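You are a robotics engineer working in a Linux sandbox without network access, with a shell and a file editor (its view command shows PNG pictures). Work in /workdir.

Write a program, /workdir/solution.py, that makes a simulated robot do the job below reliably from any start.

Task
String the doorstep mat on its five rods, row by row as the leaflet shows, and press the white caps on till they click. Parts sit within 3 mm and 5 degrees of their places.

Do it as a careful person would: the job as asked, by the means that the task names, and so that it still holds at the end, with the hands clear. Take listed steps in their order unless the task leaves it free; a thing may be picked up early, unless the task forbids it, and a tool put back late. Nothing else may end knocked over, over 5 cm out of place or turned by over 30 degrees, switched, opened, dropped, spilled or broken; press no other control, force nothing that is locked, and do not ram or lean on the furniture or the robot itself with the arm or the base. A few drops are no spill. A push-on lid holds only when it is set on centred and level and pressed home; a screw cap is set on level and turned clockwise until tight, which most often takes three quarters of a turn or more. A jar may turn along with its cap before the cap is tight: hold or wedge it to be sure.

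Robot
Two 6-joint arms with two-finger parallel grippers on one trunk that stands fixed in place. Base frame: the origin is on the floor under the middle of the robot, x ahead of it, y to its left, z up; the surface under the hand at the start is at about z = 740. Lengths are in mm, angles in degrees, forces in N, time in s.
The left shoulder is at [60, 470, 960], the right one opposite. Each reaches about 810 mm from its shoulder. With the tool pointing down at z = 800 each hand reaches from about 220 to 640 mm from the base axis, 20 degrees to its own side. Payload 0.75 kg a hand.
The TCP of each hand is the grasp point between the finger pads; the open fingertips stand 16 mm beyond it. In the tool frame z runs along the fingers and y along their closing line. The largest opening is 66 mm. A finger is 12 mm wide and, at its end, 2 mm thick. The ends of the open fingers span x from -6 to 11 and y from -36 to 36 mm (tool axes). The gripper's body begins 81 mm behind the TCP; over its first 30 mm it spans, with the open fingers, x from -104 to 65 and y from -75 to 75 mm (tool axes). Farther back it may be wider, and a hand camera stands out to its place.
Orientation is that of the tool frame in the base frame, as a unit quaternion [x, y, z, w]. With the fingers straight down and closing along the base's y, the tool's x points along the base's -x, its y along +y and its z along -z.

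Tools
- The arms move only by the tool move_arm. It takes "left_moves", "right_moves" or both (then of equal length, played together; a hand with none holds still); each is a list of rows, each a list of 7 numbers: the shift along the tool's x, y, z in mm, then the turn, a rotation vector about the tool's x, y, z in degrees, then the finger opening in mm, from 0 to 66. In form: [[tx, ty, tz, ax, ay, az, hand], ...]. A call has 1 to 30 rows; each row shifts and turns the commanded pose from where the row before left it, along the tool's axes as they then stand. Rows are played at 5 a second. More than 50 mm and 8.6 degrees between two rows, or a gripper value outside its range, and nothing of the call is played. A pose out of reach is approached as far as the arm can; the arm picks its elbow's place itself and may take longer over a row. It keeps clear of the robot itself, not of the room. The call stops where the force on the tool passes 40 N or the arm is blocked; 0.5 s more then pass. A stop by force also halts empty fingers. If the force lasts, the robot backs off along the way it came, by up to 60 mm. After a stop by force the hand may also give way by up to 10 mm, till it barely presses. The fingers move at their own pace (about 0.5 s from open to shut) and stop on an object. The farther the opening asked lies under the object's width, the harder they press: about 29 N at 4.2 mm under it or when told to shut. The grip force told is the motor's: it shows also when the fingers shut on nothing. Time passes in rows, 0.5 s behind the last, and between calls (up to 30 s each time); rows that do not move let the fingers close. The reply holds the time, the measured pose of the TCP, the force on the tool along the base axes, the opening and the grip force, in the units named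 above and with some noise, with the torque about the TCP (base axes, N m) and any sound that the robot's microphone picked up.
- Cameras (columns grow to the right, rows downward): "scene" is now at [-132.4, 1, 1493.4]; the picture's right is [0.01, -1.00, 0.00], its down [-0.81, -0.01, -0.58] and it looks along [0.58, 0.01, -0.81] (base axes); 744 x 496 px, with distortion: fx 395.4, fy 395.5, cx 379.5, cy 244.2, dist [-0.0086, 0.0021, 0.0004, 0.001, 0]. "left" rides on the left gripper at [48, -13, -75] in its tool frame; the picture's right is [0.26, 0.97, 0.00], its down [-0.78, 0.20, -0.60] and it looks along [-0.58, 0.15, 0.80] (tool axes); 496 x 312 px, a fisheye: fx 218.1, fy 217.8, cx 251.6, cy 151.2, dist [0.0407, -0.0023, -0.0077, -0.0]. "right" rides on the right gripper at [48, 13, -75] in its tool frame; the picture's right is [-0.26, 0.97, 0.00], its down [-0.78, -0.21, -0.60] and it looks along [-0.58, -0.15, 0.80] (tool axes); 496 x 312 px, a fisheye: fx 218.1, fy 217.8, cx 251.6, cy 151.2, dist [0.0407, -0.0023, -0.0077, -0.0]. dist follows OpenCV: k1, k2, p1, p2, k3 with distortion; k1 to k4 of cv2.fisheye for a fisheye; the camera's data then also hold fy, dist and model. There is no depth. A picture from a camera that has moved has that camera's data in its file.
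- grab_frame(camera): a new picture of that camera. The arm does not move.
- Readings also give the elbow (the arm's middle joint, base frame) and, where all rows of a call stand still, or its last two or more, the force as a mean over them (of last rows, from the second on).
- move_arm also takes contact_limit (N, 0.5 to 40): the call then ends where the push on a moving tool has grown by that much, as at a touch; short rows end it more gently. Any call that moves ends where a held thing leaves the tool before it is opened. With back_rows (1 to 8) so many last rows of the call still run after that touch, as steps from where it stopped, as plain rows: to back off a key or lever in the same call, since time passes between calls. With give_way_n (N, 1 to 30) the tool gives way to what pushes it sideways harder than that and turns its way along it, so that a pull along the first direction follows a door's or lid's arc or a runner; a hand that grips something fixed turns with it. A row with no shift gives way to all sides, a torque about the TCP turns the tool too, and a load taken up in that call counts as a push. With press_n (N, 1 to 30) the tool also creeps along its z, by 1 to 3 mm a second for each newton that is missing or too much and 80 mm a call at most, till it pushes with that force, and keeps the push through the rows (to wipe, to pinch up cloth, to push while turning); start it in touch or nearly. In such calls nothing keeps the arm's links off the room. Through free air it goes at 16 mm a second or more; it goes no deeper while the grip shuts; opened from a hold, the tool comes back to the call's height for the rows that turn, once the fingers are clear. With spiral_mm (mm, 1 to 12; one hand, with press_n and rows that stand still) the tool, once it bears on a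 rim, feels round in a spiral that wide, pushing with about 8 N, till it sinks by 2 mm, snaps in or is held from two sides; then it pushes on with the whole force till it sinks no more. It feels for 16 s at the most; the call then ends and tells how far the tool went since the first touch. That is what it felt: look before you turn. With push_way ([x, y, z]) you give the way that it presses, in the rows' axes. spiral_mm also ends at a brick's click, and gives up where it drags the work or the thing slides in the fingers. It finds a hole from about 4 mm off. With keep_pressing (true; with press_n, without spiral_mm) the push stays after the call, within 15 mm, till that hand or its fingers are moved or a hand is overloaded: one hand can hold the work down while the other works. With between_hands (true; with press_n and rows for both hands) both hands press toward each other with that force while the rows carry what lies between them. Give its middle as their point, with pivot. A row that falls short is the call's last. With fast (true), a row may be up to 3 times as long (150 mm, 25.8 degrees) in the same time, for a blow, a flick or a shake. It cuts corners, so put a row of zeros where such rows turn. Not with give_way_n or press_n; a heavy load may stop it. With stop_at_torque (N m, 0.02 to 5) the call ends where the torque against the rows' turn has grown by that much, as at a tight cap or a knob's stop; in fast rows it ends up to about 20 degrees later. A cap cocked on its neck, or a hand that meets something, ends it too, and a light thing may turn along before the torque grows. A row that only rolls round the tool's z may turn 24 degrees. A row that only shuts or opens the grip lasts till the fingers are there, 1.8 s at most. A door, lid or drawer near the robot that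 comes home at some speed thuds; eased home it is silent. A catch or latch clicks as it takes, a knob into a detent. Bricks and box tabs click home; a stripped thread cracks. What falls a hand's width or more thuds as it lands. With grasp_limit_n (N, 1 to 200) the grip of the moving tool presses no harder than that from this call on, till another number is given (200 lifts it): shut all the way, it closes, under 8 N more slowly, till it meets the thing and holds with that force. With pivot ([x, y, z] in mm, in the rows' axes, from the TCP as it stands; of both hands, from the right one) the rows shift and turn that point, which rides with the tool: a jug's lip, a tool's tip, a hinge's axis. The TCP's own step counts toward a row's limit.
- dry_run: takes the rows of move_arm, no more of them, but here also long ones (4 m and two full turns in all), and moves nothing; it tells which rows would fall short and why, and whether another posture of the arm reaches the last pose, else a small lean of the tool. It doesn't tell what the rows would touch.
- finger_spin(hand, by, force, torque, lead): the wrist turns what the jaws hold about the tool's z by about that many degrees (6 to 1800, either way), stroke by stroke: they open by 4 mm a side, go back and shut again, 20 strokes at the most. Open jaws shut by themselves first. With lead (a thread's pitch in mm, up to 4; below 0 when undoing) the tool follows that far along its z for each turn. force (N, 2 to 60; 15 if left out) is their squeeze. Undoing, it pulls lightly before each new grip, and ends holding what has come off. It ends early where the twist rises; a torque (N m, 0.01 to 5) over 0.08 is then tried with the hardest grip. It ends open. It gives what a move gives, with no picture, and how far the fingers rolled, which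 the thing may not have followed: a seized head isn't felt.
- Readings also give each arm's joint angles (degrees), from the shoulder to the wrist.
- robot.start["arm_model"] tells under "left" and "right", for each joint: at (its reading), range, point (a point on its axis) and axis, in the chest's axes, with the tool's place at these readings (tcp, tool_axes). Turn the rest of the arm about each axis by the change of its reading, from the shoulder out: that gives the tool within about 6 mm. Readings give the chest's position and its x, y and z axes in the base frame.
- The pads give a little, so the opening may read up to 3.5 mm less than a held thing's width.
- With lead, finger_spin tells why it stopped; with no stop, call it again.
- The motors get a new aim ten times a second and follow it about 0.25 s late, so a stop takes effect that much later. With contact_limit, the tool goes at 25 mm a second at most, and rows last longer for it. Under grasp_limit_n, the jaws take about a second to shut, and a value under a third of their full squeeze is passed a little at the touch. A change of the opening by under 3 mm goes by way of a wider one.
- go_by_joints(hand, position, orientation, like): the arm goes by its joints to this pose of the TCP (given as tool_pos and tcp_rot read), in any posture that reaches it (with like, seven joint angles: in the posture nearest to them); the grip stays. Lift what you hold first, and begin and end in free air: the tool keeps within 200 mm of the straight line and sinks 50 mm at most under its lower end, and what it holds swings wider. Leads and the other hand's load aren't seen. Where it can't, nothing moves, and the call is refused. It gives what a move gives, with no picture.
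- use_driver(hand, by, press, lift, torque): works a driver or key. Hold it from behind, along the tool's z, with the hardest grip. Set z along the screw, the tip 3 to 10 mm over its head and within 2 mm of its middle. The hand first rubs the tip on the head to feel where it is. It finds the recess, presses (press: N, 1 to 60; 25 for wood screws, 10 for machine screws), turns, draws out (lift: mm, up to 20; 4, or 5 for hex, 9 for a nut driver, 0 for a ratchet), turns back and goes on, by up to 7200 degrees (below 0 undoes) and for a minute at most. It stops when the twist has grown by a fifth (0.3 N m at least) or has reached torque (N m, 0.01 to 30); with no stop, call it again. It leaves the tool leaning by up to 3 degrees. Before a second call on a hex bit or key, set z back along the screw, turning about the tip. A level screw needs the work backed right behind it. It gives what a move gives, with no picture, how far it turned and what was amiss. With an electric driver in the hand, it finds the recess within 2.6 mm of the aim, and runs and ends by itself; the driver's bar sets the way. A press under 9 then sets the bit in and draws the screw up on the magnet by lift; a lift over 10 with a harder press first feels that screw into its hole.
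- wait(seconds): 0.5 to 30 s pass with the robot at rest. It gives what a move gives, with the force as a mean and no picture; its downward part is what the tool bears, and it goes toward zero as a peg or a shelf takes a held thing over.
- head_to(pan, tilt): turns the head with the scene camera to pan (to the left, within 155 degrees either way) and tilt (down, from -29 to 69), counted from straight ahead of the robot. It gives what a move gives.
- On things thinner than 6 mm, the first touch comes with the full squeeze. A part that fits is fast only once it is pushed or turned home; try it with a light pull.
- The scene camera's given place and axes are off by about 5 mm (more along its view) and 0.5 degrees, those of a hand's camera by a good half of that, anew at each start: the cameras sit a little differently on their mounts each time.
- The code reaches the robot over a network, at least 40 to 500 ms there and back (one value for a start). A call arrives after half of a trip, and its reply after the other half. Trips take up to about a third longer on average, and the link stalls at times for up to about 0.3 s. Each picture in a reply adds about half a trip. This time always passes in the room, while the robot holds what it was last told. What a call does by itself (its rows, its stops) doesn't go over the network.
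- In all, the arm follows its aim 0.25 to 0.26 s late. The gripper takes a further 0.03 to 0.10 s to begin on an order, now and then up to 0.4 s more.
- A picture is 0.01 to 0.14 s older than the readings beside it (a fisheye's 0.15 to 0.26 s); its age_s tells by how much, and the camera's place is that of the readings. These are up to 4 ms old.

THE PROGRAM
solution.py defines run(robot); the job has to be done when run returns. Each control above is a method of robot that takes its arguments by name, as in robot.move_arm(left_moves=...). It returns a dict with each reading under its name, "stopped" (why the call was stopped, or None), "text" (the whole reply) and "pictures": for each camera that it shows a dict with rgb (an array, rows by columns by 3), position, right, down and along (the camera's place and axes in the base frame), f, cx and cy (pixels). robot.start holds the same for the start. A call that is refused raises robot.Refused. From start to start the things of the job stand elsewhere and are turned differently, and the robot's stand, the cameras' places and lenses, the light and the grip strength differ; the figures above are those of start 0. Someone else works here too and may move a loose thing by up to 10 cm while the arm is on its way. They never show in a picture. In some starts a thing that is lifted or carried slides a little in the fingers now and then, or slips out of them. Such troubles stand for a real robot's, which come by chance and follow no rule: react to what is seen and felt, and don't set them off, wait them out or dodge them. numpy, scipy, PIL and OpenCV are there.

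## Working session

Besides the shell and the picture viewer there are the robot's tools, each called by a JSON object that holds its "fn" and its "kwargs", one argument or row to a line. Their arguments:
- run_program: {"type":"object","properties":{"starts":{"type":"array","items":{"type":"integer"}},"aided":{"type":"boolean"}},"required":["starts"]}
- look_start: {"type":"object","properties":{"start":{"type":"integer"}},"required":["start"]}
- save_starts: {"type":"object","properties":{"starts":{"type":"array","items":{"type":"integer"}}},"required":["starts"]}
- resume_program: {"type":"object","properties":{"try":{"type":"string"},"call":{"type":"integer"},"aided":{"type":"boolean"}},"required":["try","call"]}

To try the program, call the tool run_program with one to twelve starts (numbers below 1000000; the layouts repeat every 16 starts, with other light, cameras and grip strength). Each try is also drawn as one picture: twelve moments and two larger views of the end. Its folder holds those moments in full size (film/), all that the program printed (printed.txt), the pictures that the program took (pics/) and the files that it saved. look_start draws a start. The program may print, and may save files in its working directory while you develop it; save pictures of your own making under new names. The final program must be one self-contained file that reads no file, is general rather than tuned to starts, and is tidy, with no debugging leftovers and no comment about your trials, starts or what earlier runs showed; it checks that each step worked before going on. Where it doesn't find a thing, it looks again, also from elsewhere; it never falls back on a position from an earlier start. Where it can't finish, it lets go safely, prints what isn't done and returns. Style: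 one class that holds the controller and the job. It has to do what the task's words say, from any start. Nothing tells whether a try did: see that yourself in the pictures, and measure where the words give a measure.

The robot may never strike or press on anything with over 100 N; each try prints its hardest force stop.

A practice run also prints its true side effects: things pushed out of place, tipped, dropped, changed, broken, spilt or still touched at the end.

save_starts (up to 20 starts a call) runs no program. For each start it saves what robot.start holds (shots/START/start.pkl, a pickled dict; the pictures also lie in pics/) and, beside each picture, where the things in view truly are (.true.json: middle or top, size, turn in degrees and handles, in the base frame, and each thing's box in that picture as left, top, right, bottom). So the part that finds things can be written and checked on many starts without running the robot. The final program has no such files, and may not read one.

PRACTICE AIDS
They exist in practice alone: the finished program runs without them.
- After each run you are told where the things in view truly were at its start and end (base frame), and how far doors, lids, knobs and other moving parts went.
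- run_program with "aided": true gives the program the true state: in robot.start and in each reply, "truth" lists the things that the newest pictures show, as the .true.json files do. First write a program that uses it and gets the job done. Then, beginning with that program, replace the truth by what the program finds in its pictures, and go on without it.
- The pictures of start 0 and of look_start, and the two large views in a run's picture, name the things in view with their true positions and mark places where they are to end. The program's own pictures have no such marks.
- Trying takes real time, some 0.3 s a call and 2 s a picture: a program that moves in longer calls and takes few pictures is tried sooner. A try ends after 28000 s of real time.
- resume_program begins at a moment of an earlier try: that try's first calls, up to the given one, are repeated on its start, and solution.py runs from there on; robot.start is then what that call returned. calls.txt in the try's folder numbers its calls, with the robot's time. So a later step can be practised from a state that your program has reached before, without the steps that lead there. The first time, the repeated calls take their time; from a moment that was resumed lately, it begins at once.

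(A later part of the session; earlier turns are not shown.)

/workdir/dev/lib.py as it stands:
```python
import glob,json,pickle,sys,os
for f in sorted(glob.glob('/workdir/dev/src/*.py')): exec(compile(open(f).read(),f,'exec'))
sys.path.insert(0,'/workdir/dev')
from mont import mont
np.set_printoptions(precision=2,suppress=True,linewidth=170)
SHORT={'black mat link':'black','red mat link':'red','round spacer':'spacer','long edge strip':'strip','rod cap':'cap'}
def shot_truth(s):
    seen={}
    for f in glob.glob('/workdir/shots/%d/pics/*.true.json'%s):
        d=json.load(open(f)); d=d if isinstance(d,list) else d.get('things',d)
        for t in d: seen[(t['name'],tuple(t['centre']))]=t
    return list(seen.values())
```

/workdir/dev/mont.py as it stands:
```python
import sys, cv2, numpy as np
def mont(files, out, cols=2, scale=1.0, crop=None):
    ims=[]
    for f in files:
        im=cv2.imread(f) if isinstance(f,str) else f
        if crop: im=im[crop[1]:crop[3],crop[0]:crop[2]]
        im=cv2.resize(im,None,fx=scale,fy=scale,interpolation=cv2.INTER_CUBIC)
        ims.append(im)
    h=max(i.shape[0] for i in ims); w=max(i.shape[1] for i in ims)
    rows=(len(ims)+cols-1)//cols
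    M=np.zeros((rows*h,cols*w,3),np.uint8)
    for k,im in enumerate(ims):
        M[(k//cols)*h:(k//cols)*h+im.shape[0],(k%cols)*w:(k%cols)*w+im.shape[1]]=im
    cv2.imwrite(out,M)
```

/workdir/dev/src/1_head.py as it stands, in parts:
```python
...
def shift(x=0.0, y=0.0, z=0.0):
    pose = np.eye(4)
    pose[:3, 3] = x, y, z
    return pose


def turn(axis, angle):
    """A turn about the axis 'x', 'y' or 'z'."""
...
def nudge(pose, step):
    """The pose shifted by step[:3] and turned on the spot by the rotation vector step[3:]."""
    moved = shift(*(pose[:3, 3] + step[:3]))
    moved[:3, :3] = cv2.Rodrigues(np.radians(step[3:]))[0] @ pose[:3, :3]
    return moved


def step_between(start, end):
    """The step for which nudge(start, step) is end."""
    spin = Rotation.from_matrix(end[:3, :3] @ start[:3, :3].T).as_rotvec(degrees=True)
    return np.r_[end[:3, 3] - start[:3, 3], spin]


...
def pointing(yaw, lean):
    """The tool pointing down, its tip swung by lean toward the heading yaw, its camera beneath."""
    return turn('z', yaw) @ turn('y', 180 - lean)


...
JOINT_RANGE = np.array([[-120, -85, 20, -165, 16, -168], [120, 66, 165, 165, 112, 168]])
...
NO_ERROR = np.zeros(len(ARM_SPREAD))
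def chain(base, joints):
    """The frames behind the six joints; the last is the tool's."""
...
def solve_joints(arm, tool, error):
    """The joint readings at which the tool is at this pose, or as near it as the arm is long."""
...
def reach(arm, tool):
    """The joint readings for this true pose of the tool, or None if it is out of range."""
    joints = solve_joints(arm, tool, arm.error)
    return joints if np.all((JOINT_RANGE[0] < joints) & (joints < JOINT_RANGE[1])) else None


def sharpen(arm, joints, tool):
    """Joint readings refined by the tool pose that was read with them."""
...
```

```bash
cd /workdir; cat > dev/rec.py <<'E'

import pickle, time, traceback
NOTES=[]
def say(*a): NOTES.append(' '.join(np.array2string(v,precision=2,suppress_small=True,max_line_width=300) if isinstance(v,np.ndarray) else '%.2f'%v if isinstance(v,float) else str(v) for v in a))
class Rec:
    def __init__(s,r): s.r=r; s.start=r.start; s.Refused=r.Refused; s.log=[('start',{},s.thin(r.start))]
    def thin(s,r):
        r=dict(r); r['pictures']={c:{k:v for k,v in p.items() if k!='rgb'} for c,p in r.get('pictures',{}).items()}; return r
    def __getattr__(s,n):
        def f(**k):
            r=getattr(s.r,n)(**k); s.log.append((n,k,s.thin(r))); return r
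        return f
    def save(s): pickle.dump(s.log,open('log.pkl','wb')); open('log.txt','w').write('\n'.join(NOTES)+'\n')
E
cat > dev/mini.py <<'E'

def rows_between(arm, start, end):
    for count in range(1, 200):
        poses = [chain(arm.shoulder, joints)[-1] for joints in np.linspace(start, end, count + 1)]
        rows = np.array([step_between(np.eye(4), inv(a) @ b) for a, b in zip(poses, poses[1:])])
        if norm(rows[:, :3], axis=1).max() < 45 and norm(rows[:, 3:], axis=1).max() < 8:
            return [[*map(float, row), float(arm.opening)] for row in rows]
class Mini:
    def __init__(s,robot):
        s.robot=robot
        s.arms=[Record(name=n,side=g,shoulder=shift(60,470*g,960),signs=np.array([-g,1,1,-g,1,-g]),error=NO_ERROR,opening=66) for n,g in (('left',1),('right',-1))]
        s.note(robot.start)
        for a in s.arms: a.aim=a.joints.copy()
    def note(s,r):
        s.last=r
        for a in s.arms:
            T=shift(*r[a.name+'_tool_pos']); T[:3,:3]=Rotation.from_quat(r[a.name+'_tcp_rot']).as_matrix()
            a.joints=sharpen(a,np.delete(r[a.name+'_joint angles'],2)*a.signs,T)
    def play(s,a,path,rest=0,**k):
        rows=[]
        for q in path: rows+=rows_between(a,a.aim,q); a.aim=np.array(q)
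        rows+=[[0.]*6+[float(a.opening)]]*rest
        for i in range(0,len(rows),30):
            r=s.robot.move_arm(**{a.name+'_moves':rows[i:i+30]},**k); s.note(r)
            if r['stopped'] or 'approached' in r['text']: say('TROUBLE',r['text'][:300]); a.aim=a.joints.copy(); break
    def q(s,a,v): return solve_joints(a,shift(v[0],v[1]*a.side,v[2])@pointing(v[3]*a.side,v[4]),NO_ERROR)
E
cat > dev/exp2.py <<'E'
def run(robot):
    robot=Rec(robot); m=Mini(robot)
    try:
        for a in m.arms: m.play(a,[m.q(a,(250,520,1050,0,0))])
        a=m.arms[0]
        for v in ((556,103,1010,-90,35),(520,20,1000,-90,42),(556,143,1000,-30,25),(380,200,900,60,30)):
          q=m.q(a,v); T=chain(a.shoulder,q)[-1]
          def tell(n,T=T): say(n,step_between(T,chain(a.shoulder,a.joints)[-1]),'e',a.joints-q,'lag',a.joints-a.aim)
          for mode in 'ABC':
            m.play(a,[m.q(a,(400,300,1020,0,20))]); m.play(a,[q-[0,4,0,0,0,0],q]); say(v,mode); tell('arr')
            for i in range(5):
                aim=a.aim+q-a.joints; up=np.array([0,-3.5,0,0,0,0])
                if mode=='A': m.play(a,[aim+up,aim+up+[0.7,0,-1.5,1.5,-1.5,1.5],aim+up,aim])
                if mode=='B': m.play(a,[aim+up*0.15,aim])
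                if mode=='C':
                    d=np.array([0.4,0.6,0.8,0.8,0.8,0.8]); m.play(a,[aim+d*k for k in (1,-.85,.7,-.6,.5,-.4,.3,-.2,0)])
                tell(i)
            m.play(a,[],rest=15); tell('wait')
            dn=np.array([0,0.5,0,0,0,0])
            for k in (1,2): m.play(a,[a.aim+dn]); tell('down',chain(a.shoulder,q+dn*k)[-1])
    finally: robot.save()
E
cat dev/src/1_head.py dev/rec.py dev/mini.py dev/exp2.py > solution.py
```

```text
(no output)
```

{"fn": "run_program", "kwargs": {
  "starts": [0],
  "aided": true
}}

```text
start 0: the program ran to its end; ended at 264 s after 122 calls; force stops 0; side effects: none; picture: runs/007_start0/film.png
truly, at the start (base frame, mm): black mat link middle [392.0, 174.0, 764.0], turned -12.0 degrees; black mat link middle [345.0, 262.0, 764.0], turned -40.0 degrees; round spacer middle [358.0, 472.0, 755.0], turned -46.0 degrees; red mat link middle [313.0, -248.0, 764.0], turned -118.0 degrees; red mat link middle [665.0, -311.0, 764.0], turned -67.0 degrees; round spacer middle [556.0, 247.0, 764.0], turned -109.0 degrees; black mat link middle [569.0, 305.0, 764.0], turned 13.0 degrees; black mat link middle [687.0, 262.0, 764.0], turned -53.0 degrees; round spacer middle [562.0, 466.0, 755.0], turned 136.0 degrees; red mat link middle [357.0, -45.0, 764.0], turned 119.0 degrees; red mat link middle [543.0, -387.0, 764.0], turned 42.0 degrees; round spacer middle [598.0, 413.0, 764.0], turned -80.0 degrees; long edge strip middle [481.0, 13.0, 760.0], turned 88.0 degrees; rod cap middle [336.0, -469.0, 758.0], turned -17.0 degrees; rod cap middle [441.0, -391.0, 758.0], turned 74.0 degrees; rod cap middle [443.0, -508.0, 749.0], turned 115.0 degrees
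truly, at the end (base frame, mm): black mat link middle [392.0, 174.0, 764.0], turned -12.0 degrees; black mat link middle [345.0, 262.0, 764.0], turned -40.0 degrees; round spacer middle [358.0, 472.0, 755.0], turned -46.0 degrees; red mat link middle [313.0, -248.0, 764.0], turned -118.0 degrees; red mat link middle [665.0, -311.0, 764.0], turned -67.0 degrees; round spacer middle [556.0, 247.0, 764.0], turned -109.0 degrees; black mat link middle [569.0, 305.0, 764.0], turned 13.0 degrees; black mat link middle [687.0, 262.0, 764.0], turned -53.0 degrees; round spacer middle [562.0, 466.0, 755.0], turned 136.0 degrees; red mat link middle [357.0, -45.0, 764.0], turned 119.0 degrees; red mat link middle [543.0, -387.0, 764.0], turned 42.0 degrees; round spacer middle [598.0, 413.0, 764.0], turned -80.0 degrees; long edge strip middle [481.0, 13.0, 760.0], turned 88.0 degrees; rod cap middle [336.0, -469.0, 758.0], turned -17.0 degrees; rod cap middle [441.0, -391.0, 758.0], turned 74.0 degrees; rod cap middle [443.0, -508.0, 749.0], turned 115.0 degrees
```

```bash
cd /workdir; d=$(ls -d runs/* | tail -1); echo $d; cat $d/log.txt | tr -s ' ' | sed 's/ e \[[^]]*\]//' | head -66; tail -66 $d/log.txt | tr -s ' ' | sed 's/\[ /[/' | cut -d' ' -f1-4 | paste - - - - - - - - - - - 
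```

```text
runs/007_start0
(556, 103, 1010, -90, 35) A
arr [-0.71 -0.53 5.12 -0.22 -0.24 -0. ] lag [-0.06 -0.2 -0.54 -0.04 0.32 -0.28]
0 [ 2. 2.7 3.27 -0.41 -0.41 -0.02] lag [ 0.34 -0.46 -0.52 -0.36 0.26 0.21]
1 [-0.28 0.27 -1.78 0.12 0.27 -0. ] lag [ 0.36 -0.36 -0.41 -0.38 0.34 0.17]
2 [-0.11 -1.87 1.39 0.13 -0.32 0.14] lag [ 0.09 -0.26 -0.91 -0. 0.31 -0.22]
3 [-0.63 0.52 -0.8 -0.06 0.13 -0.1 ] lag [ 0.15 -0.54 -0.21 -0.17 0.1 0.07]
4 [ 0.55 -0.07 -1.41 0.19 0.14 -0.14] lag [ 0.15 0.1 -1.21 -0.07 0.67 -0.1 ]
wait [ 0.46 -0.27 -2.92 0.26 0.26 -0.1 ] lag [ 0.13 0.14 -1.03 -0.06 0.57 -0.1 ]
down [ 0.11 -0.19 -3.19 0.37 0.53 -0.08] lag [ 0.12 0.39 -1.49 -0.04 0.98 -0.39]
down [ 0.33 -0.46 -3.16 0.18 0.35 0.02] lag [ 0.12 0.06 -0.79 -0.13 0.4 -0.17]
(556, 103, 1010, -90, 35) B
arr [-1.46 -0.01 4.11 -0.18 -0.19 -0.18] lag [-0.03 -0.51 0.23 -0.11 0.09 0.1 ]
0 [ 0.97 -1.2 0.22 -0.18 0.15 -0.02] lag [-0.03 0.35 -1.36 -0.3 0.76 -0.32]
1 [ 0.88 -0.21 -12.29 0.51 0.95 -0.11] lag [-0. 1.49 -1.33 -0.32 0.75 -0.15]
2 [ 0.1 0.4 -11.99 0.47 0.86 0.1 ] lag [ 0.02 1.82 0.19 -0.32 -0.03 0.24]
3 [0.32 0.4 0.2 0.04 0.09 0.03] lag [ 0.07 2.03 -0.27 -0.31 0.28 0.08]
4 [ 0.71 0.21 3.59 -0.2 -0.34 0.04] lag [ 0.13 2.02 -0.86 -0.33 0.47 -0.02]
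wait [ 0.36 0.28 7.01 -0.27 -0.56 -0.06] lag [ 0.12 1.93 -1.32 -0.3 0.79 -0.11]
down [-0.28 0.61 14.33 -0.53 -1.05 -0.06] lag [ 0.12 1.4 -1.65 -0.3 1.05 -0.26]
down [-0.5 0.58 7.62 -0.31 -0.81 -0.1 ] lag [ 0.08 1.11 0.12 -0.27 0.07 0.35]
(556, 103, 1010, -90, 35) C
arr [-0.17 -0.53 2.2 -0.12 0.22 -0.1 ] lag [ 0.02 0.58 -1.47 -0.19 0.93 -0.47]
0 [ 1.21 1.09 -8.31 0.3 0.65 -0.03] lag [ 0.18 1.25 -1.25 -0.28 0.87 -0.21]
1 [ 0.38 -1.08 -7.3 0.26 0.47 -0.04] lag [ 0.1 1.89 -1.13 -0.26 0.66 -0.13]
2 [ 0.52 0.39 -6.78 0.32 0.39 0.08] lag [ 0.12 2.13 -0.4 -0.17 0.23 0.09]
3 [-0.45 -0.51 5.21 -0.35 -0.16 -0.07] lag [ 0.13 2.12 -1.26 -0.39 0.74 -0.18]
4 [-0.18 0.89 -1.71 0.11 0.22 0.17] lag [ 0.19 1.9 -0.54 -0.38 0.47 -0.14]
wait [-0.17 0.9 1.1 0.06 -0.08 0.07] lag [ 0.17 1.82 -0.93 -0.3 0.67 -0.15]
down [-0.46 1.09 -0.38 0.03 -0.19 0.08] lag [ 0.17 1.34 0.27 -0.32 -0.05 0.27]
down [-0.97 1.15 13.64 -0.55 -1.1 0.03] lag [ 0.19 0.72 -1.05 -0.39 0.72 -0.14]
(520, 20, 1000, -90, 42) A
arr [ 0.16 1.52 4.09 0.11 -0.11 0.3 ] lag [ 0.06 -0.4 -0.09 0.32 0.24 -0.48]
0 [ 1.78 -0.38 3.09 -0.3 -0.42 -0.1 ] lag [ 0.14 -0.08 -1.14 0.29 0.53 -0.45]
1 [-1.15 0.24 -0.99 0.06 0.08 -0.05] lag [ 0.1 -0.41 -0.36 0.22 0.24 -0.22]
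2 [ 0.16 0.03 3.19 -0.53 -0.17 -0.09] lag [ 0.22 -0.68 -0.23 -0.24 0.1 0.11]
3 [ 0.47 -1. -1.91 0.39 -0.11 -0.13] lag [ 0.08 -0.07 -1.17 0.23 0.5 -0.16]
4 [-0.65 0.54 -0.41 -0.12 0.15 0.08] lag [ 0.12 -0.45 -0.35 -0.02 0.15 0.04]
wait [-1. 0.22 -3. 0.04 0.35 0.01] lag [ 0.08 -0.24 -0.31 -0. 0.17 0.06]
down [-1.7 0.51 -2.36 -0.04 0.38 -0.02] lag [ 0.09 -0.51 0.12 -0.14 0.05 0.2 ]
down [-1.91 0.46 -4.15 0.09 0.64 0.02] lag [ 0.08 -0.32 0.04 -0.13 0.16 0.05]
(520, 20, 1000, -90, 42) B
arr [-0.53 2. 4.4 -0.13 -0.1 0.06] lag [ 0.14 -0.7 0.52 -0.07 0.06 0.05]
0 [-0.02 -0.07 -0.51 -0.06 0.05 -0.05] lag [ 0.16 -0.67 0.58 -0.19 0.03 0.16]
1 [ 1.1 -0.7 -4.6 0.03 0.12 0.13] lag [ 0.16 -0.28 0.72 -0.27 -0.39 0.3 ]
2 [-0.41 -0.38 2.11 -0.06 0.08 -0.24] lag [ 0.16 -0.03 -0.12 -0.33 0.25 0.11]
3 [ 0.09 -0.51 -2.03 -0.01 0.08 -0.26] lag [ 0.18 0.33 -0.39 -0.48 0.39 0.35]
4 [ 0.59 0.23 -5.22 0.4 0.42 0.31] lag [ 0.16 0.69 -0.25 -0.26 0.26 0.04]
wait [ 0.36 0.13 -5.31 0.42 0.42 0.31] lag [ 0.14 0.65 -0.16 -0.25 0.22 0.04]
down [ 0.11 0.2 0.12 0.13 -0. 0.33] lag [ 0.13 0.15 -0.13 -0.25 0.17 0.04]
down [ 0.19 0.34 5.19 0.03 -0.21 0.47] lag [ 0.12 -0.06 -0.67 -0.07 0.51 -0.4 ]
(520, 20, 1000, -90, 42) C
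arr [-0.54 1.42 6.59 -0.27 -0.24 0.03] lag [ 0.11 -0.69 0.14 -0.07 0.2 -0.06]
0 [ 0.68 -1.68 -8.8 0.3 0.46 -0.19] lag [ 0.03 0.4 -0.35 -0.13 0.22 0.07]
1 [ 0.53 -0.13 -5.79 0.41 0.8 0.01] lag [ 0.08 1.4 -1.28 -0.1 0.9 -0.41]
2 [ 0.47 -0.08 -13. 0.48 0.83 -0. ] lag [ 0.12 2.23 -0.55 -0.31 0.43 -0.01]
3 [0.08 0.52 0.01 0.12 0. 0.06] lag [ 0.14 2.17 -0.5 -0.18 0.48 -0.09]
4 [-0.06 0.57 0.72 0.12 -0.16 -0.03] lag [ 0.13 2.01 -0.39 -0.01 0.49 -0.05]
wait [-0.39 0.68 1.11 0.07 -0.16 -0.09] lag [ 0.14 1.9 -0.24 -0.08 0.47 0.05]
down [-0.78 0.31 7.13 -0.38 -0.62 -0.11] lag [ 0.12 1.36 -0.18 -0.22 0.33 0.13]
down [-1.01 0.57 12.76 -0.69 -1.08 -0.11] lag [ 0.13 0.78 -0.05 -0.23 0.26 0.2 ]
(556, 143, 1000, -30, 25) A
arr [-0.89 3.2 3.5 -0.25 0.1 0.15] lag [ 0.31 -0.69 0.52 -0.34 0.11 0.19]
0 [ 2.52 -1.4 4.48 -0.23 -0.57 -0.44] lag [ 0.37 -0.45 -0.58 -0.46 0.35 0.75]
1 [-1.1 -1.1 1.11 -0.31 -0.24 0.14] lag [ 0.22 -0.82 -0.06 -0.43 -0.16 0.41]
2 [-0.48 0.51 -1. 0.04 0.38 0.13] lag [ 0.28 -0.72 -0.14 -0.58 0.16 0.34]
3 [-0.57 1.17 2.91 0.08 -0.21 0.11] lag [ 0.27 -1.11 0. -0.34 0.28 0.21]
2 [0.47 -0.08 -13.	3 [0.08 0.52 0.01	4 [-0.06 0.57 0.72	wait [-0.39 0.68 1.11	down [-0.78 0.31 7.13	down [-1.01 0.57 12.76	(556, 143, 1000, -30,	arr [-0.89 3.2 3.5	0 [2.52 -1.4 4.48	1 [-1.1 -1.1 1.11	2 [-0.48 0.51 -1.
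3 [-0.57 1.17 2.91	4 [0.91 -0.6 -1.4	wait [0.67 -0.69 -3.89	down [-0.65 -1.11 -5.5	down [0.22 -1.46 -2.02	(556, 143, 1000, -30,	arr [-0.75 3. 3.99	0 [-0.3 -0.09 0.81	1 [-0.49 -0.72 -0.4	2 [0.21 -1.69 0.09	3 [1.1 0.21 -0.29
4 [-0.37 -0.33 -1.58	wait [-0.26 -0.5 -2.18	down [-0.69 -0.41 2.59	down [-1.39 0.33 0.56	(556, 143, 1000, -30,	arr [-0.1 2.91 4.	0 [-0.97 -2.62 -0.98	1 [-0.05 -0.15 -1.71	2 [-0.21 0.21 -1.8	3 [2.01 0.18 -1.88	4 [-1.21 -0.68 -3.79
wait [-0.99 -0.61 -3.38	down [-0.6 0.32 1.99	down [-0.71 0.95 6.1	(380, 200, 900, 60,	arr [-0.43 1.21 5.68	0 [2.42 -2.49 3.2	1 [-0.38 0.54 -1.31	2 [0.82 -0.86 1.	3 [0.02 -0.23 -0.13	4 [-0.2 -0.21 0.01	wait [-1. 0.59 -1.62
down [-0.81 0.47 -0.91	down [-1.4 0.87 -1.36	(380, 200, 900, 60,	arr [-1.07 1.38 5.29	0 [0.68 0.31 -0.81	1 [0.6 -0.2 -0.48	2 [-0.1 -0.79 -0.81	3 [0.82 -0.34 -0.41	4 [0.08 -0.75 -0.73	wait [-0.22 -0.48 -1.12	down [-0.05 -0.74 2.14
down [-0.13 -0.88 3.52	(380, 200, 900, 60,	arr [-0.41 2.73 5.2	0 [0.68 -0.97 -0.8	1 [-0.11 -1.19 -2.31	2 [-0.98 0.49 -4.71	3 [-0.11 0.81 -2.31	4 [0.14 0.27 -2.6	wait [0.41 0.08 -1.99	down [0.74 -0.45 1.77	down [1.38 -1.29 5.21
```

```bash
cd /workdir; cat > dev/exp2.py <<'E'
def run(robot):
    robot=Rec(robot); m=Mini(robot)
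    try:
        for a in m.arms: m.play(a,[m.q(a,(250,520,1050,0,0))])
        a=m.arms[0]
        for v in ((556,103,990,-90,35),(540,30,990,-90,42),(556,143,990,-30,25)):
          q=m.q(a,v); T=chain(a.shoulder,q)[-1]
          def err(dz=0): return step_between(shift(z=dz)@T,chain(a.shoulder,a.joints)[-1])
          Q=lambda dz,b:solve_joints(a,nudge(shift(z=dz)@T,b),NO_ERROR)
          for mode in 'ABC':
            m.play(a,[m.q(a,(400,300,1020,0,20))]); b=np.array([0,0,-4.,0,0,0]); say(v,mode); o=[]
            for i in range(7):
                end=-10 if i==6 else 0
                top=Q(15,b)-[0,2.2,0,0,0,0]
                if mode=='A': m.play(a,[top]+[Q(z,b) for z in np.arange(15,end-.1,-1.25)])
                if mode=='B': m.play(a,[top,top+[0.7,0,-1.5,1.5,1.5,1.5],top]+[Q(z,b) for z in np.arange(15,end-.1,-1.25)])
                if mode=='C': m.play(a,[top,top+[0.7,0,-1.5,1.5,1.5,1.5],top]+[Q(z,b) for z in np.arange(15,end-.1,-2.5)])
                e=err(end); say('  ',e[[0,1,2,5]],(a.joints-a.aim)[1:3]); b-=e*(1 if i<2 else 0.5)
    finally: robot.save()
E
cat dev/src/1_head.py dev/rec.py dev/mini.py dev/exp2.py > solution.py
```

```text
(no output)
```

{"fn": "run_program", "kwargs": {
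  "starts": [0],
  "aided": true
}}

```text
start 0: the program ran to its end; ended at 287 s after 74 calls; force stops 0; side effects: none; picture: runs/008_start0/film.png
truly, at the start (base frame, mm): black mat link middle [392.0, 174.0, 764.0], turned -12.0 degrees; black mat link middle [345.0, 262.0, 764.0], turned -40.0 degrees; round spacer middle [358.0, 472.0, 755.0], turned -46.0 degrees; red mat link middle [313.0, -248.0, 764.0], turned -118.0 degrees; red mat link middle [665.0, -311.0, 764.0], turned -67.0 degrees; round spacer middle [556.0, 247.0, 764.0], turned -109.0 degrees; black mat link middle [569.0, 305.0, 764.0], turned 13.0 degrees; black mat link middle [687.0, 262.0, 764.0], turned -53.0 degrees; round spacer middle [562.0, 466.0, 755.0], turned 136.0 degrees; red mat link middle [357.0, -45.0, 764.0], turned 119.0 degrees; red mat link middle [543.0, -387.0, 764.0], turned 42.0 degrees; round spacer middle [598.0, 413.0, 764.0], turned -80.0 degrees; long edge strip middle [481.0, 13.0, 760.0], turned 88.0 degrees; rod cap middle [336.0, -469.0, 758.0], turned -17.0 degrees; rod cap middle [441.0, -391.0, 758.0], turned 74.0 degrees; rod cap middle [443.0, -508.0, 749.0], turned 115.0 degrees
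truly, at the end (base frame, mm): black mat link middle [392.0, 174.0, 764.0], turned -12.0 degrees; black mat link middle [345.0, 262.0, 764.0], turned -40.0 degrees; round spacer middle [358.0, 472.0, 755.0], turned -46.0 degrees; red mat link middle [313.0, -248.0, 764.0], turned -118.0 degrees; red mat link middle [665.0, -311.0, 764.0], turned -67.0 degrees; round spacer middle [556.0, 247.0, 764.0], turned -109.0 degrees; black mat link middle [569.0, 305.0, 764.0], turned 13.0 degrees; black mat link middle [687.0, 262.0, 764.0], turned -53.0 degrees; round spacer middle [562.0, 466.0, 755.0], turned 136.0 degrees; red mat link middle [357.0, -45.0, 764.0], turned 119.0 degrees; red mat link middle [543.0, -387.0, 764.0], turned 42.0 degrees; round spacer middle [598.0, 413.0, 764.0], turned -80.0 degrees; long edge strip middle [481.0, 13.0, 760.0], turned 88.0 degrees; rod cap middle [336.0, -469.0, 758.0], turned -17.0 degrees; rod cap middle [441.0, -391.0, 758.0], turned 74.0 degrees; rod cap middle [443.0, -508.0, 749.0], turned 115.0 degrees
```

```bash
cd /workdir; d=$(ls -d runs/* | tail -1); echo $d; cat $d/log.txt | tr -s ' ' | tr -d '[]'
```

```text
runs/008_start0
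(556, 103, 990, -90, 35) A
 -0.38 -0.41 -9.28 -0.1   0.79 -0.54
  1.05 -0.04 -3.24 0.19  1.34 -1.03
  0.45 0.23 -0.32 -0.4   1.63 -1.52
  1.37 -0.08 2.87 0.14  1.75 -2.27
  0.62 0.52 -3.29 0.22  1.94 -1.82
  0.47 -0.09 3. -0.13  1.99 -2.68
  0.72 -0.39 -0.09 -0.09  2.47 -3.31
(556, 103, 990, -90, 35) B
  2.64 0.77 -11.91 0.18  1.91 -2.14
  0.53 -0.71 2.11 -0.34  2.41 -3.43
 0.71 0.29 5.82 0.08  2.11 -3.95
  0.61 -0.08 3.29 0.31  2.03 -3.88
  0.24 0.13 3.09 -0.02  2.17 -4.45
 -0. 0.2 1.4 0.07  2.15 -4.43
  0.48 0.01 -5. 0.07  2.5 -4.02
(556, 103, 990, -90, 35) C
  4.29 0.32 -11.5 0.   3.19 -4.74
  0.26 -0.05 -4.69 0.01  3.44 -4.35
  0.06 0.84 1.4 -0.02  2.85 -3.36
 -0.91 0.4 3.31 0.07  2.51 -3.26
 -0.5 0.43 6.91 -0.09  2.32 -3.81
 -0.69 0.4 3. 0.06  2.05 -3.28
  0.2 -0.08 -0.71 -0.02  2.34 -3.47
(540, 30, 990, -90, 42) A
  3.66 0.73 -19.81 -0.04  4.43 -6.04
  0.41 -1.19 0.1 0.14  4.05 -5.18
 -0.54 0.46 -0.89 -0.4   3.94 -4.85
  0.37 0.43 4.89 -0.18  3.76 -5.41
 0.56 0.97 3.81 0.19  3.61 -5.42
  0.04 1.28 -0.89 -0.08  3.52 -4.72
  1.07 1.43 -2.6 -0.15  3.73 -4.69
(540, 30, 990, -90, 42) B
  7.01 4.68 -20.89 -0.19  5.09 -7.06
  1.07 -0.17 -0.59 0.26  4.36 -5.52
  0.5 0.02 0.2 -0.27  4.59 -5.9 
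  0.26 0.78 -0.7 -0.04  4.05 -4.81
  1.07 0.2 0.41 -0.08  4.69 -6.1 
  1.06 1.19 -0.79 0.23  4.73 -6.09
  0.43 0.9 -1.39 -0.06  4.23 -4.85
(540, 30, 990, -90, 42) C
  11.01 7.9 -23.6 0.05  5.87 -8.07
 -0.52 -0.69 0.99 -0.26  4.28 -4.99
 0.7 0.54 2.88 0.28  4.09 -5.19
 -0.5 0.26 -1.82 0.01  4.24 -4.92
  0.14 0.45 -0.31 0.06  4.34 -5.29
  0.01 0.47 -0.71 0.13  3.92 -4.27
  0.07 -0.37 -0.32 0.19  4.11 -4.71
(556, 143, 990, -30, 25) A
 8.2 8.4 5.5 0.05  0.48 -2.63
  0.69 -0.48 -3.31 -0.03  0.88 -2.8 
  0.41 -0.41 -2.38 -0.04  1.26 -3.07
 -0.17 -0.4 0.01 -0.07  1.19 -3.16
  0.22 -0.8 0.8 -0.16  1.24 -3.36
  0.38 -1.09 3.49 -0.21  1.24 -3.92
  0.54 -0.62 2.18 -0.13  1.06 -3.66
(556, 143, 990, -30, 25) B
  9.97 7.41 11.49 -0.28  0.9 -4.45
  0.61 0.48 -0.39 -0.04  0.66 -3.99
  0. -0.18 -1.17 0.41  0.74 -3.91
 -0.1 -0.41 0.61 0.23  0.8 -4.25
  0.4 0.18 0.68 -0.04  0.85 -4.42
  1.09 0.18 1.51 -0.24  0.94 -4.77
  0.1 0.2 1.41 -0.04  0.66 -4.43
(556, 143, 990, -30, 25) C
 12.13 8.49 13.8 -0.02  1.19 -5.38
  0. -0.8 -3. -0.29  1.15 -4.83
 -0.32 -0.07 -1.01 0.41  1.18 -4.71
  0.12 0.1 1.81 -0.22  1.01 -4.8 
 -0.49 -0.6 -0.29 0.08  0.96 -4.47
 -0.64 1.08 0.6 -0.06  0.83 -4.43
 -0.42 0.22 -0.09 0.13  0.55 -3.84
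```

```bash
cd /workdir; cat > dev/t.py <<'E'
from lib import *
for run in ('007_start0','008_start0'):
    L=pickle.load(open('../runs/%s/log.pkl'%run,'rb'))
    def P(r): T=shift(*r['left_tool_pos']); T[:3,:3]=Rotation.from_quat(r['left_tcp_rot']).as_matrix(); return T
    C=P(L[0][2])
    for i,(n,k,r) in enumerate(L[1:]):
        for row in k.get('left_moves',[]): C=C@nudge(np.eye(4),np.array(row[:6]))
        if norm(C[:3,3]-[400,300,1020])<3 or (run[2]=='8' and i<12): print(run,i,len(k.get('left_moves',[])),r['t'],C[:3,3],step_between(C,P(r)))
print(L[5][2]['text'][:700]); print(np.array(L[5][1]['left_moves'])[:4])
E
cd dev; python t.py; sed -n 5,6p ../runs/008_start0/calls.txt | cut -c1-400
```

```text
007_start0 2 8 8.8 [ 399.94  300.02 1019.83] [-3.54  3.88  2.77 -0.42  0.26  0.13]
007_start0 12 14 30.8 [ 399.94  300.02 1019.83] [ 2.26 -0.82 -5.33  0.07  1.07 -0.01]
007_start0 22 14 50.7 [ 399.94  300.02 1019.83] [ 1.96 -0.22 -6.13  0.18  1.31  0.01]
007_start0 32 14 77.8 [ 399.94  300.02 1019.83] [ 2.56 -0.42 -5.43  0.09  1.07 -0.12]
007_start0 42 13 99.5 [ 399.94  300.02 1019.83] [ 1.06 -2.22 -6.03 -0.06  1.07 -0.62]
007_start0 52 13 119.0 [ 399.94  300.02 1019.83] [ 1.56 -2.32 -4.53  0.15  1.07 -0.46]
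007_start0 62 13 145.7 [ 399.94  300.02 1019.83] [ 1.16 -3.72 -5.13  0.06  1.31 -0.6 ]
007_start0 72 6 164.5 [ 399.94  300.02 1019.83] [ 1.56 -1.32 -4.43  0.04  0.96 -0.48]
007_start0 82 6 181.1 [ 399.94  300.02 1019.83] [ 2.06 -2.72 -4.63 -0.08  1.07 -0.5 ]
007_start0 92 6 204.7 [ 399.94  300.02 1019.83] [ 1.66 -3.22 -5.03  0.15  1.31 -0.46]
007_start0 102 9 224.5 [ 399.94  300.02 1019.83] [ 0.66 -1.42 -5.43  0.39  1.07  0.16]
007_start0 112 9 242.2 [ 399.94  300.02 1019.83] [ 2.16 -0.42 -4.33  0.32  1.18 -0.08]
008_start0 0 13 3.3 [ 249.86  520.03 1049.38] [ 2.44  0.17 -2.08 -1.19  0.64 -0.13]
008_start0 1 0 6.4 [ 249.86  520.03 1049.38] [ 1.24  0.17 -2.78 -1.19  0.64 -0.01]
008_start0 2 8 8.8 [ 399.94  300.02 1019.83] [-3.54  3.88  2.77 -0.42  0.26  0.13]
008_start0 3 27 15.0 [556.02 103.01 986.26] [-0.42 -0.41 -5.56  0.27  0.81 -0.08]
008_start0 4 15 19.0 [556.39 103.44 995.54] [ 0.71 -0.54 -8.74  0.59  1.26  0.1 ]
008_start0 5 14 22.6 [555.33 103.48 998.78] [ 1.17 -0.28 -9.08  0.53  1.13 -0.33]
008_start0 6 14 26.2 [555.11 103.37 998.94] [ 2.29 -0.47 -6.04  0.46  1.    0.01]
008_start0 7 14 29.9 [554.42 103.4  997.51] [  2.18   0.1  -10.81   0.62   1.4    0.26]
008_start0 8 14 33.5 [554.11 103.14 999.15] [ 2.39 -0.24 -6.15  0.32  1.18 -0.1 ]
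008_start0 9 22 38.7 [553.89 103.17 987.65] [ 2.81 -0.57 -7.75  0.45  1.43 -0.08]
008_start0 10 13 42.2 [ 399.94  300.02 1019.83] [ 3.96 -1.02 -3.63  0.13  1.43 -0.35]
008_start0 11 29 49.0 [556.02 103.01 986.26] [ 2.58  0.79 -8.16  0.33  1.32  0.19]
008_start0 18 13 78.6 [ 399.94  300.02 1019.83] [ 4.66 -1.62 -0.63  0.13  1.43 -0.35]
008_start0 26 13 105.6 [ 399.94  300.02 1019.83] [ 3.76 -0.62  0.67  0.22  1.43 -0.22]
008_start0 34 13 139.0 [ 399.94  300.02 1019.83] [ 6.96  1.58 -0.43 -0.06  1.43 -0.62]
008_start0 42 13 175.4 [ 399.94  300.02 1019.83] [10.26  4.68 -1.13  0.04  1.43 -0.48]
008_start0 50 13 202.5 [ 399.94  300.02 1019.83] [ 9.26  4.58 -0.13 -0.23  1.18 -0.3 ]
008_start0 58 6 232.6 [ 399.94  300.02 1019.83] [12.46  3.38  3.87 -0.28  0.73 -0.66]
008_start0 66 6 265.6 [ 399.94  300.02 1019.83] [14.76  3.18  7.97 -0.17  0.84 -0.64]
t: 19.0
left_tool_pos: [557.1, 102.9, 986.8]
left_tcp_rot: [0.673, 0.677, -0.213, 0.209]
left_wrist_force: [11.9, -5.6, 3.4]
left_moment: [0.12, 0.16, -0.09]
left_grip_width: 66.1
left_grasp_force: 0.1
left_joint angles: [26.9, 46.9, 0.0, 37.6, 31.2, 79.9, -64.1]
left_elbow: [290.9, 352.1, 1122.1]
right_tool_pos: [249.8, -520.6, 1047.1]
right_tcp_rot: [0.001, 1.0, 0.008, -0.002]
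right_wrist_force: [3.6, 0.1, 0.4]
right_moment: [-0.05, 0.0, -0.04]
right_grip_width: 66.1
right_grasp_force: 0.1
right_joint angles: [-15.7, -30.7, 0.0, 121.0, 0.8, 90.2, -15.7]
right_elbow: [-38.0, -441.9, 1248.1]
left joints allow a turn about the tool's z of: [110.0, -240.0]
chest position: [-0.1, -0.1, 960.1]
c
[[-13.34  -0.36 -19.81  -1.14  -0.63   0.75  66.  ]
 [-12.98  -0.81 -19.93  -1.16  -0.61   0.74  66.  ]
 [ 12.96   1.    19.51   1.61   1.    -1.12  66.  ]
 [  0.72  -0.02   1.02   0.     0.    -0.    66.  ]]
5 19.0 s move_arm
6 22.6 s move_arm
```

```bash
cd /workdir; cat > dev/exp3.py <<'E'
VIEWS=[(350,300,980,-20,-20),(410,240,920,-50,-20),(370,360,880,-30,-10),(380,220,880,-30,-10),(280,130,930,20,0),(380,150,900,70,10),(400,300,900,40,-15),(430,130,930,-10,0),(390,110,880,-140,-20),(360,260,890,-90,10),(420,400,920,-90,30),(400,530,890,-130,0),(430,450,920,-160,15)]
RODS=[(420,150,970,-30,20),(480,110,990,-55,30),(556,180,990,-90,35),(520,40,990,-75,40)]
def run(robot):
    robot=Rec(robot); m=Mini(robot)
    try:
        for a in m.arms: m.play(a,[m.q(a,(250,520,1050,0,0))])
        robot.head_to(pan=0,tilt=50)
        tr=robot.grab_frame(camera='scene')['truth']
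        for a in m.arms:
            for v in VIEWS+[(380,300,1000,-60,15)]+RODS:
                q=m.q(a,v)
                if not np.all((JOINT_RANGE[0]<q)&(q<JOINT_RANGE[1])): say('skip',v,q); continue
                m.play(a,[q],rest=2); robot.grab_frame(camera=a.name)
            P=[t for t in tr if t['centre'][1]*a.side>40 and 'edge' not in t['name'] and 'board' not in t['name']]
            P.sort(key=lambda t:-t['tilt']-5*('cap' in t['name'] or 'spacer' in t['name'])-50*(t['centre'][0]>600 and abs(t['centre'][1])<150))
            for t in P[:3]:
                c=np.array(t['centre']); best=None
                back=c[0]>470 and -290<c[1]<(460 if any(u['centre'][1]>560 for u in tr) else 260)
                for yaw in range(-180,180,15):
                    T=shift(*c)@pointing(yaw,25)@shift(z=-90)
                    if back: T=shift(*c)@turn('z',yaw)@shift(-110,0,235)@pointing(0,0)
                    q=reach(a,T)
                    if q is not None and (best is None or abs(q[4]-70)+abs(q[5])/3<best[0]): best=(abs(q[4]-70)+abs(q[5])/3,q)
                if best is None: continue
                up=lambda q:q-[0,max(0,1010-chain(a.shoulder,q)[-1][2,3])/np.radians(norm(chain(a.shoulder,q)[-1][:2,3]-a.shoulder[:2,3])),0,0,0,0]
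                m.play(a,[up(a.aim),up(best[1]),best[1]],rest=2); robot.grab_frame(camera=a.name)
            m.play(a,[up(a.aim),m.q(a,(250,520,1050,0,0))])
    finally: robot.save()
E
cat dev/src/1_head.py dev/rec.py dev/mini.py dev/exp3.py > solution.py; python - <<'E'
exec(open('solution.py').read())
a=Record(side=1,shoulder=shift(60,470,960),error=NO_ERROR); prev=None
for v in VIEWS+[(380,300,1000,-60,15)]+RODS:
    q=Mini.q(None,a,v)
    P=np.array([chain(a.shoulder,x)[-1][:3,3] for x in np.linspace(q if prev is None else prev,q,20)]); prev=q
    print(v,q.round(),P[:,0].max().round(),P[:,2].min().round())
E
```

```text
(350, 300, 980, -20, -20) [-29.  11.  94.  -3.  95.  -8.] 350.0 980.0
(410, 240, 920, -50, -20) [-36.  29.  78.   5.  93.  14.] 410.0 920.0
(370, 360, 880, -30, -10) [-21.  11. 113.   2.  66.   9.] 410.0 880.0
(380, 220, 880, -30, -10) [-37.  23.  94.  -1.  73.  -7.] 384.0 880.0
(280, 130, 930, 20, 0) [-57.  13.  98.   0.  69. -77.] 380.0 880.0
(380, 150, 900, 70, 10) [ -49.   27.   84.    9.   75. -122.] 380.0 900.0
(400, 300, 900, 40, -15) [-20.  16. 102. -14.  70. -54.] 400.0 897.0
(430, 130, 930, -10, 0) [-43.  32.  69.   0.  79. -33.] 433.0 900.0
(390, 110, 880, -140, -20) [-55.  33.  79.  21.  71.  77.] 430.0 880.0
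(360, 260, 890, -90, 10) [-30.   7. 116. -11.  52.  66.] 391.0 880.0
(420, 400, 920, -90, 30) [  5.   9. 112. -33.  66. 110.] 420.0 890.0
(400, 530, 890, -130, 0) [ 10.   6. 116.  -0.  57. 140.] 420.0 890.0
(430, 450, 920, -160, 15) [ -0.  17.  97.  -5.  81. 161.] 430.0 890.0
(380, 300, 1000, -60, 15) [-23.  -6. 110. -10.  64.  40.] 430.0 920.0
(420, 150, 970, -30, 20) [-44.  13.  93.   6.  55. -16.] 420.0 970.0
(480, 110, 990, -55, 30) [-37.  21.  80. -11.  51.  22.] 480.0 970.0
(556, 180, 990, -90, 35) [-19.  37.  56. -34.  77.  75.] 556.0 986.0
(520, 40, 990, -75, 40) [-36.  36.  58. -29.  56.  49.] 556.0 988.0
```

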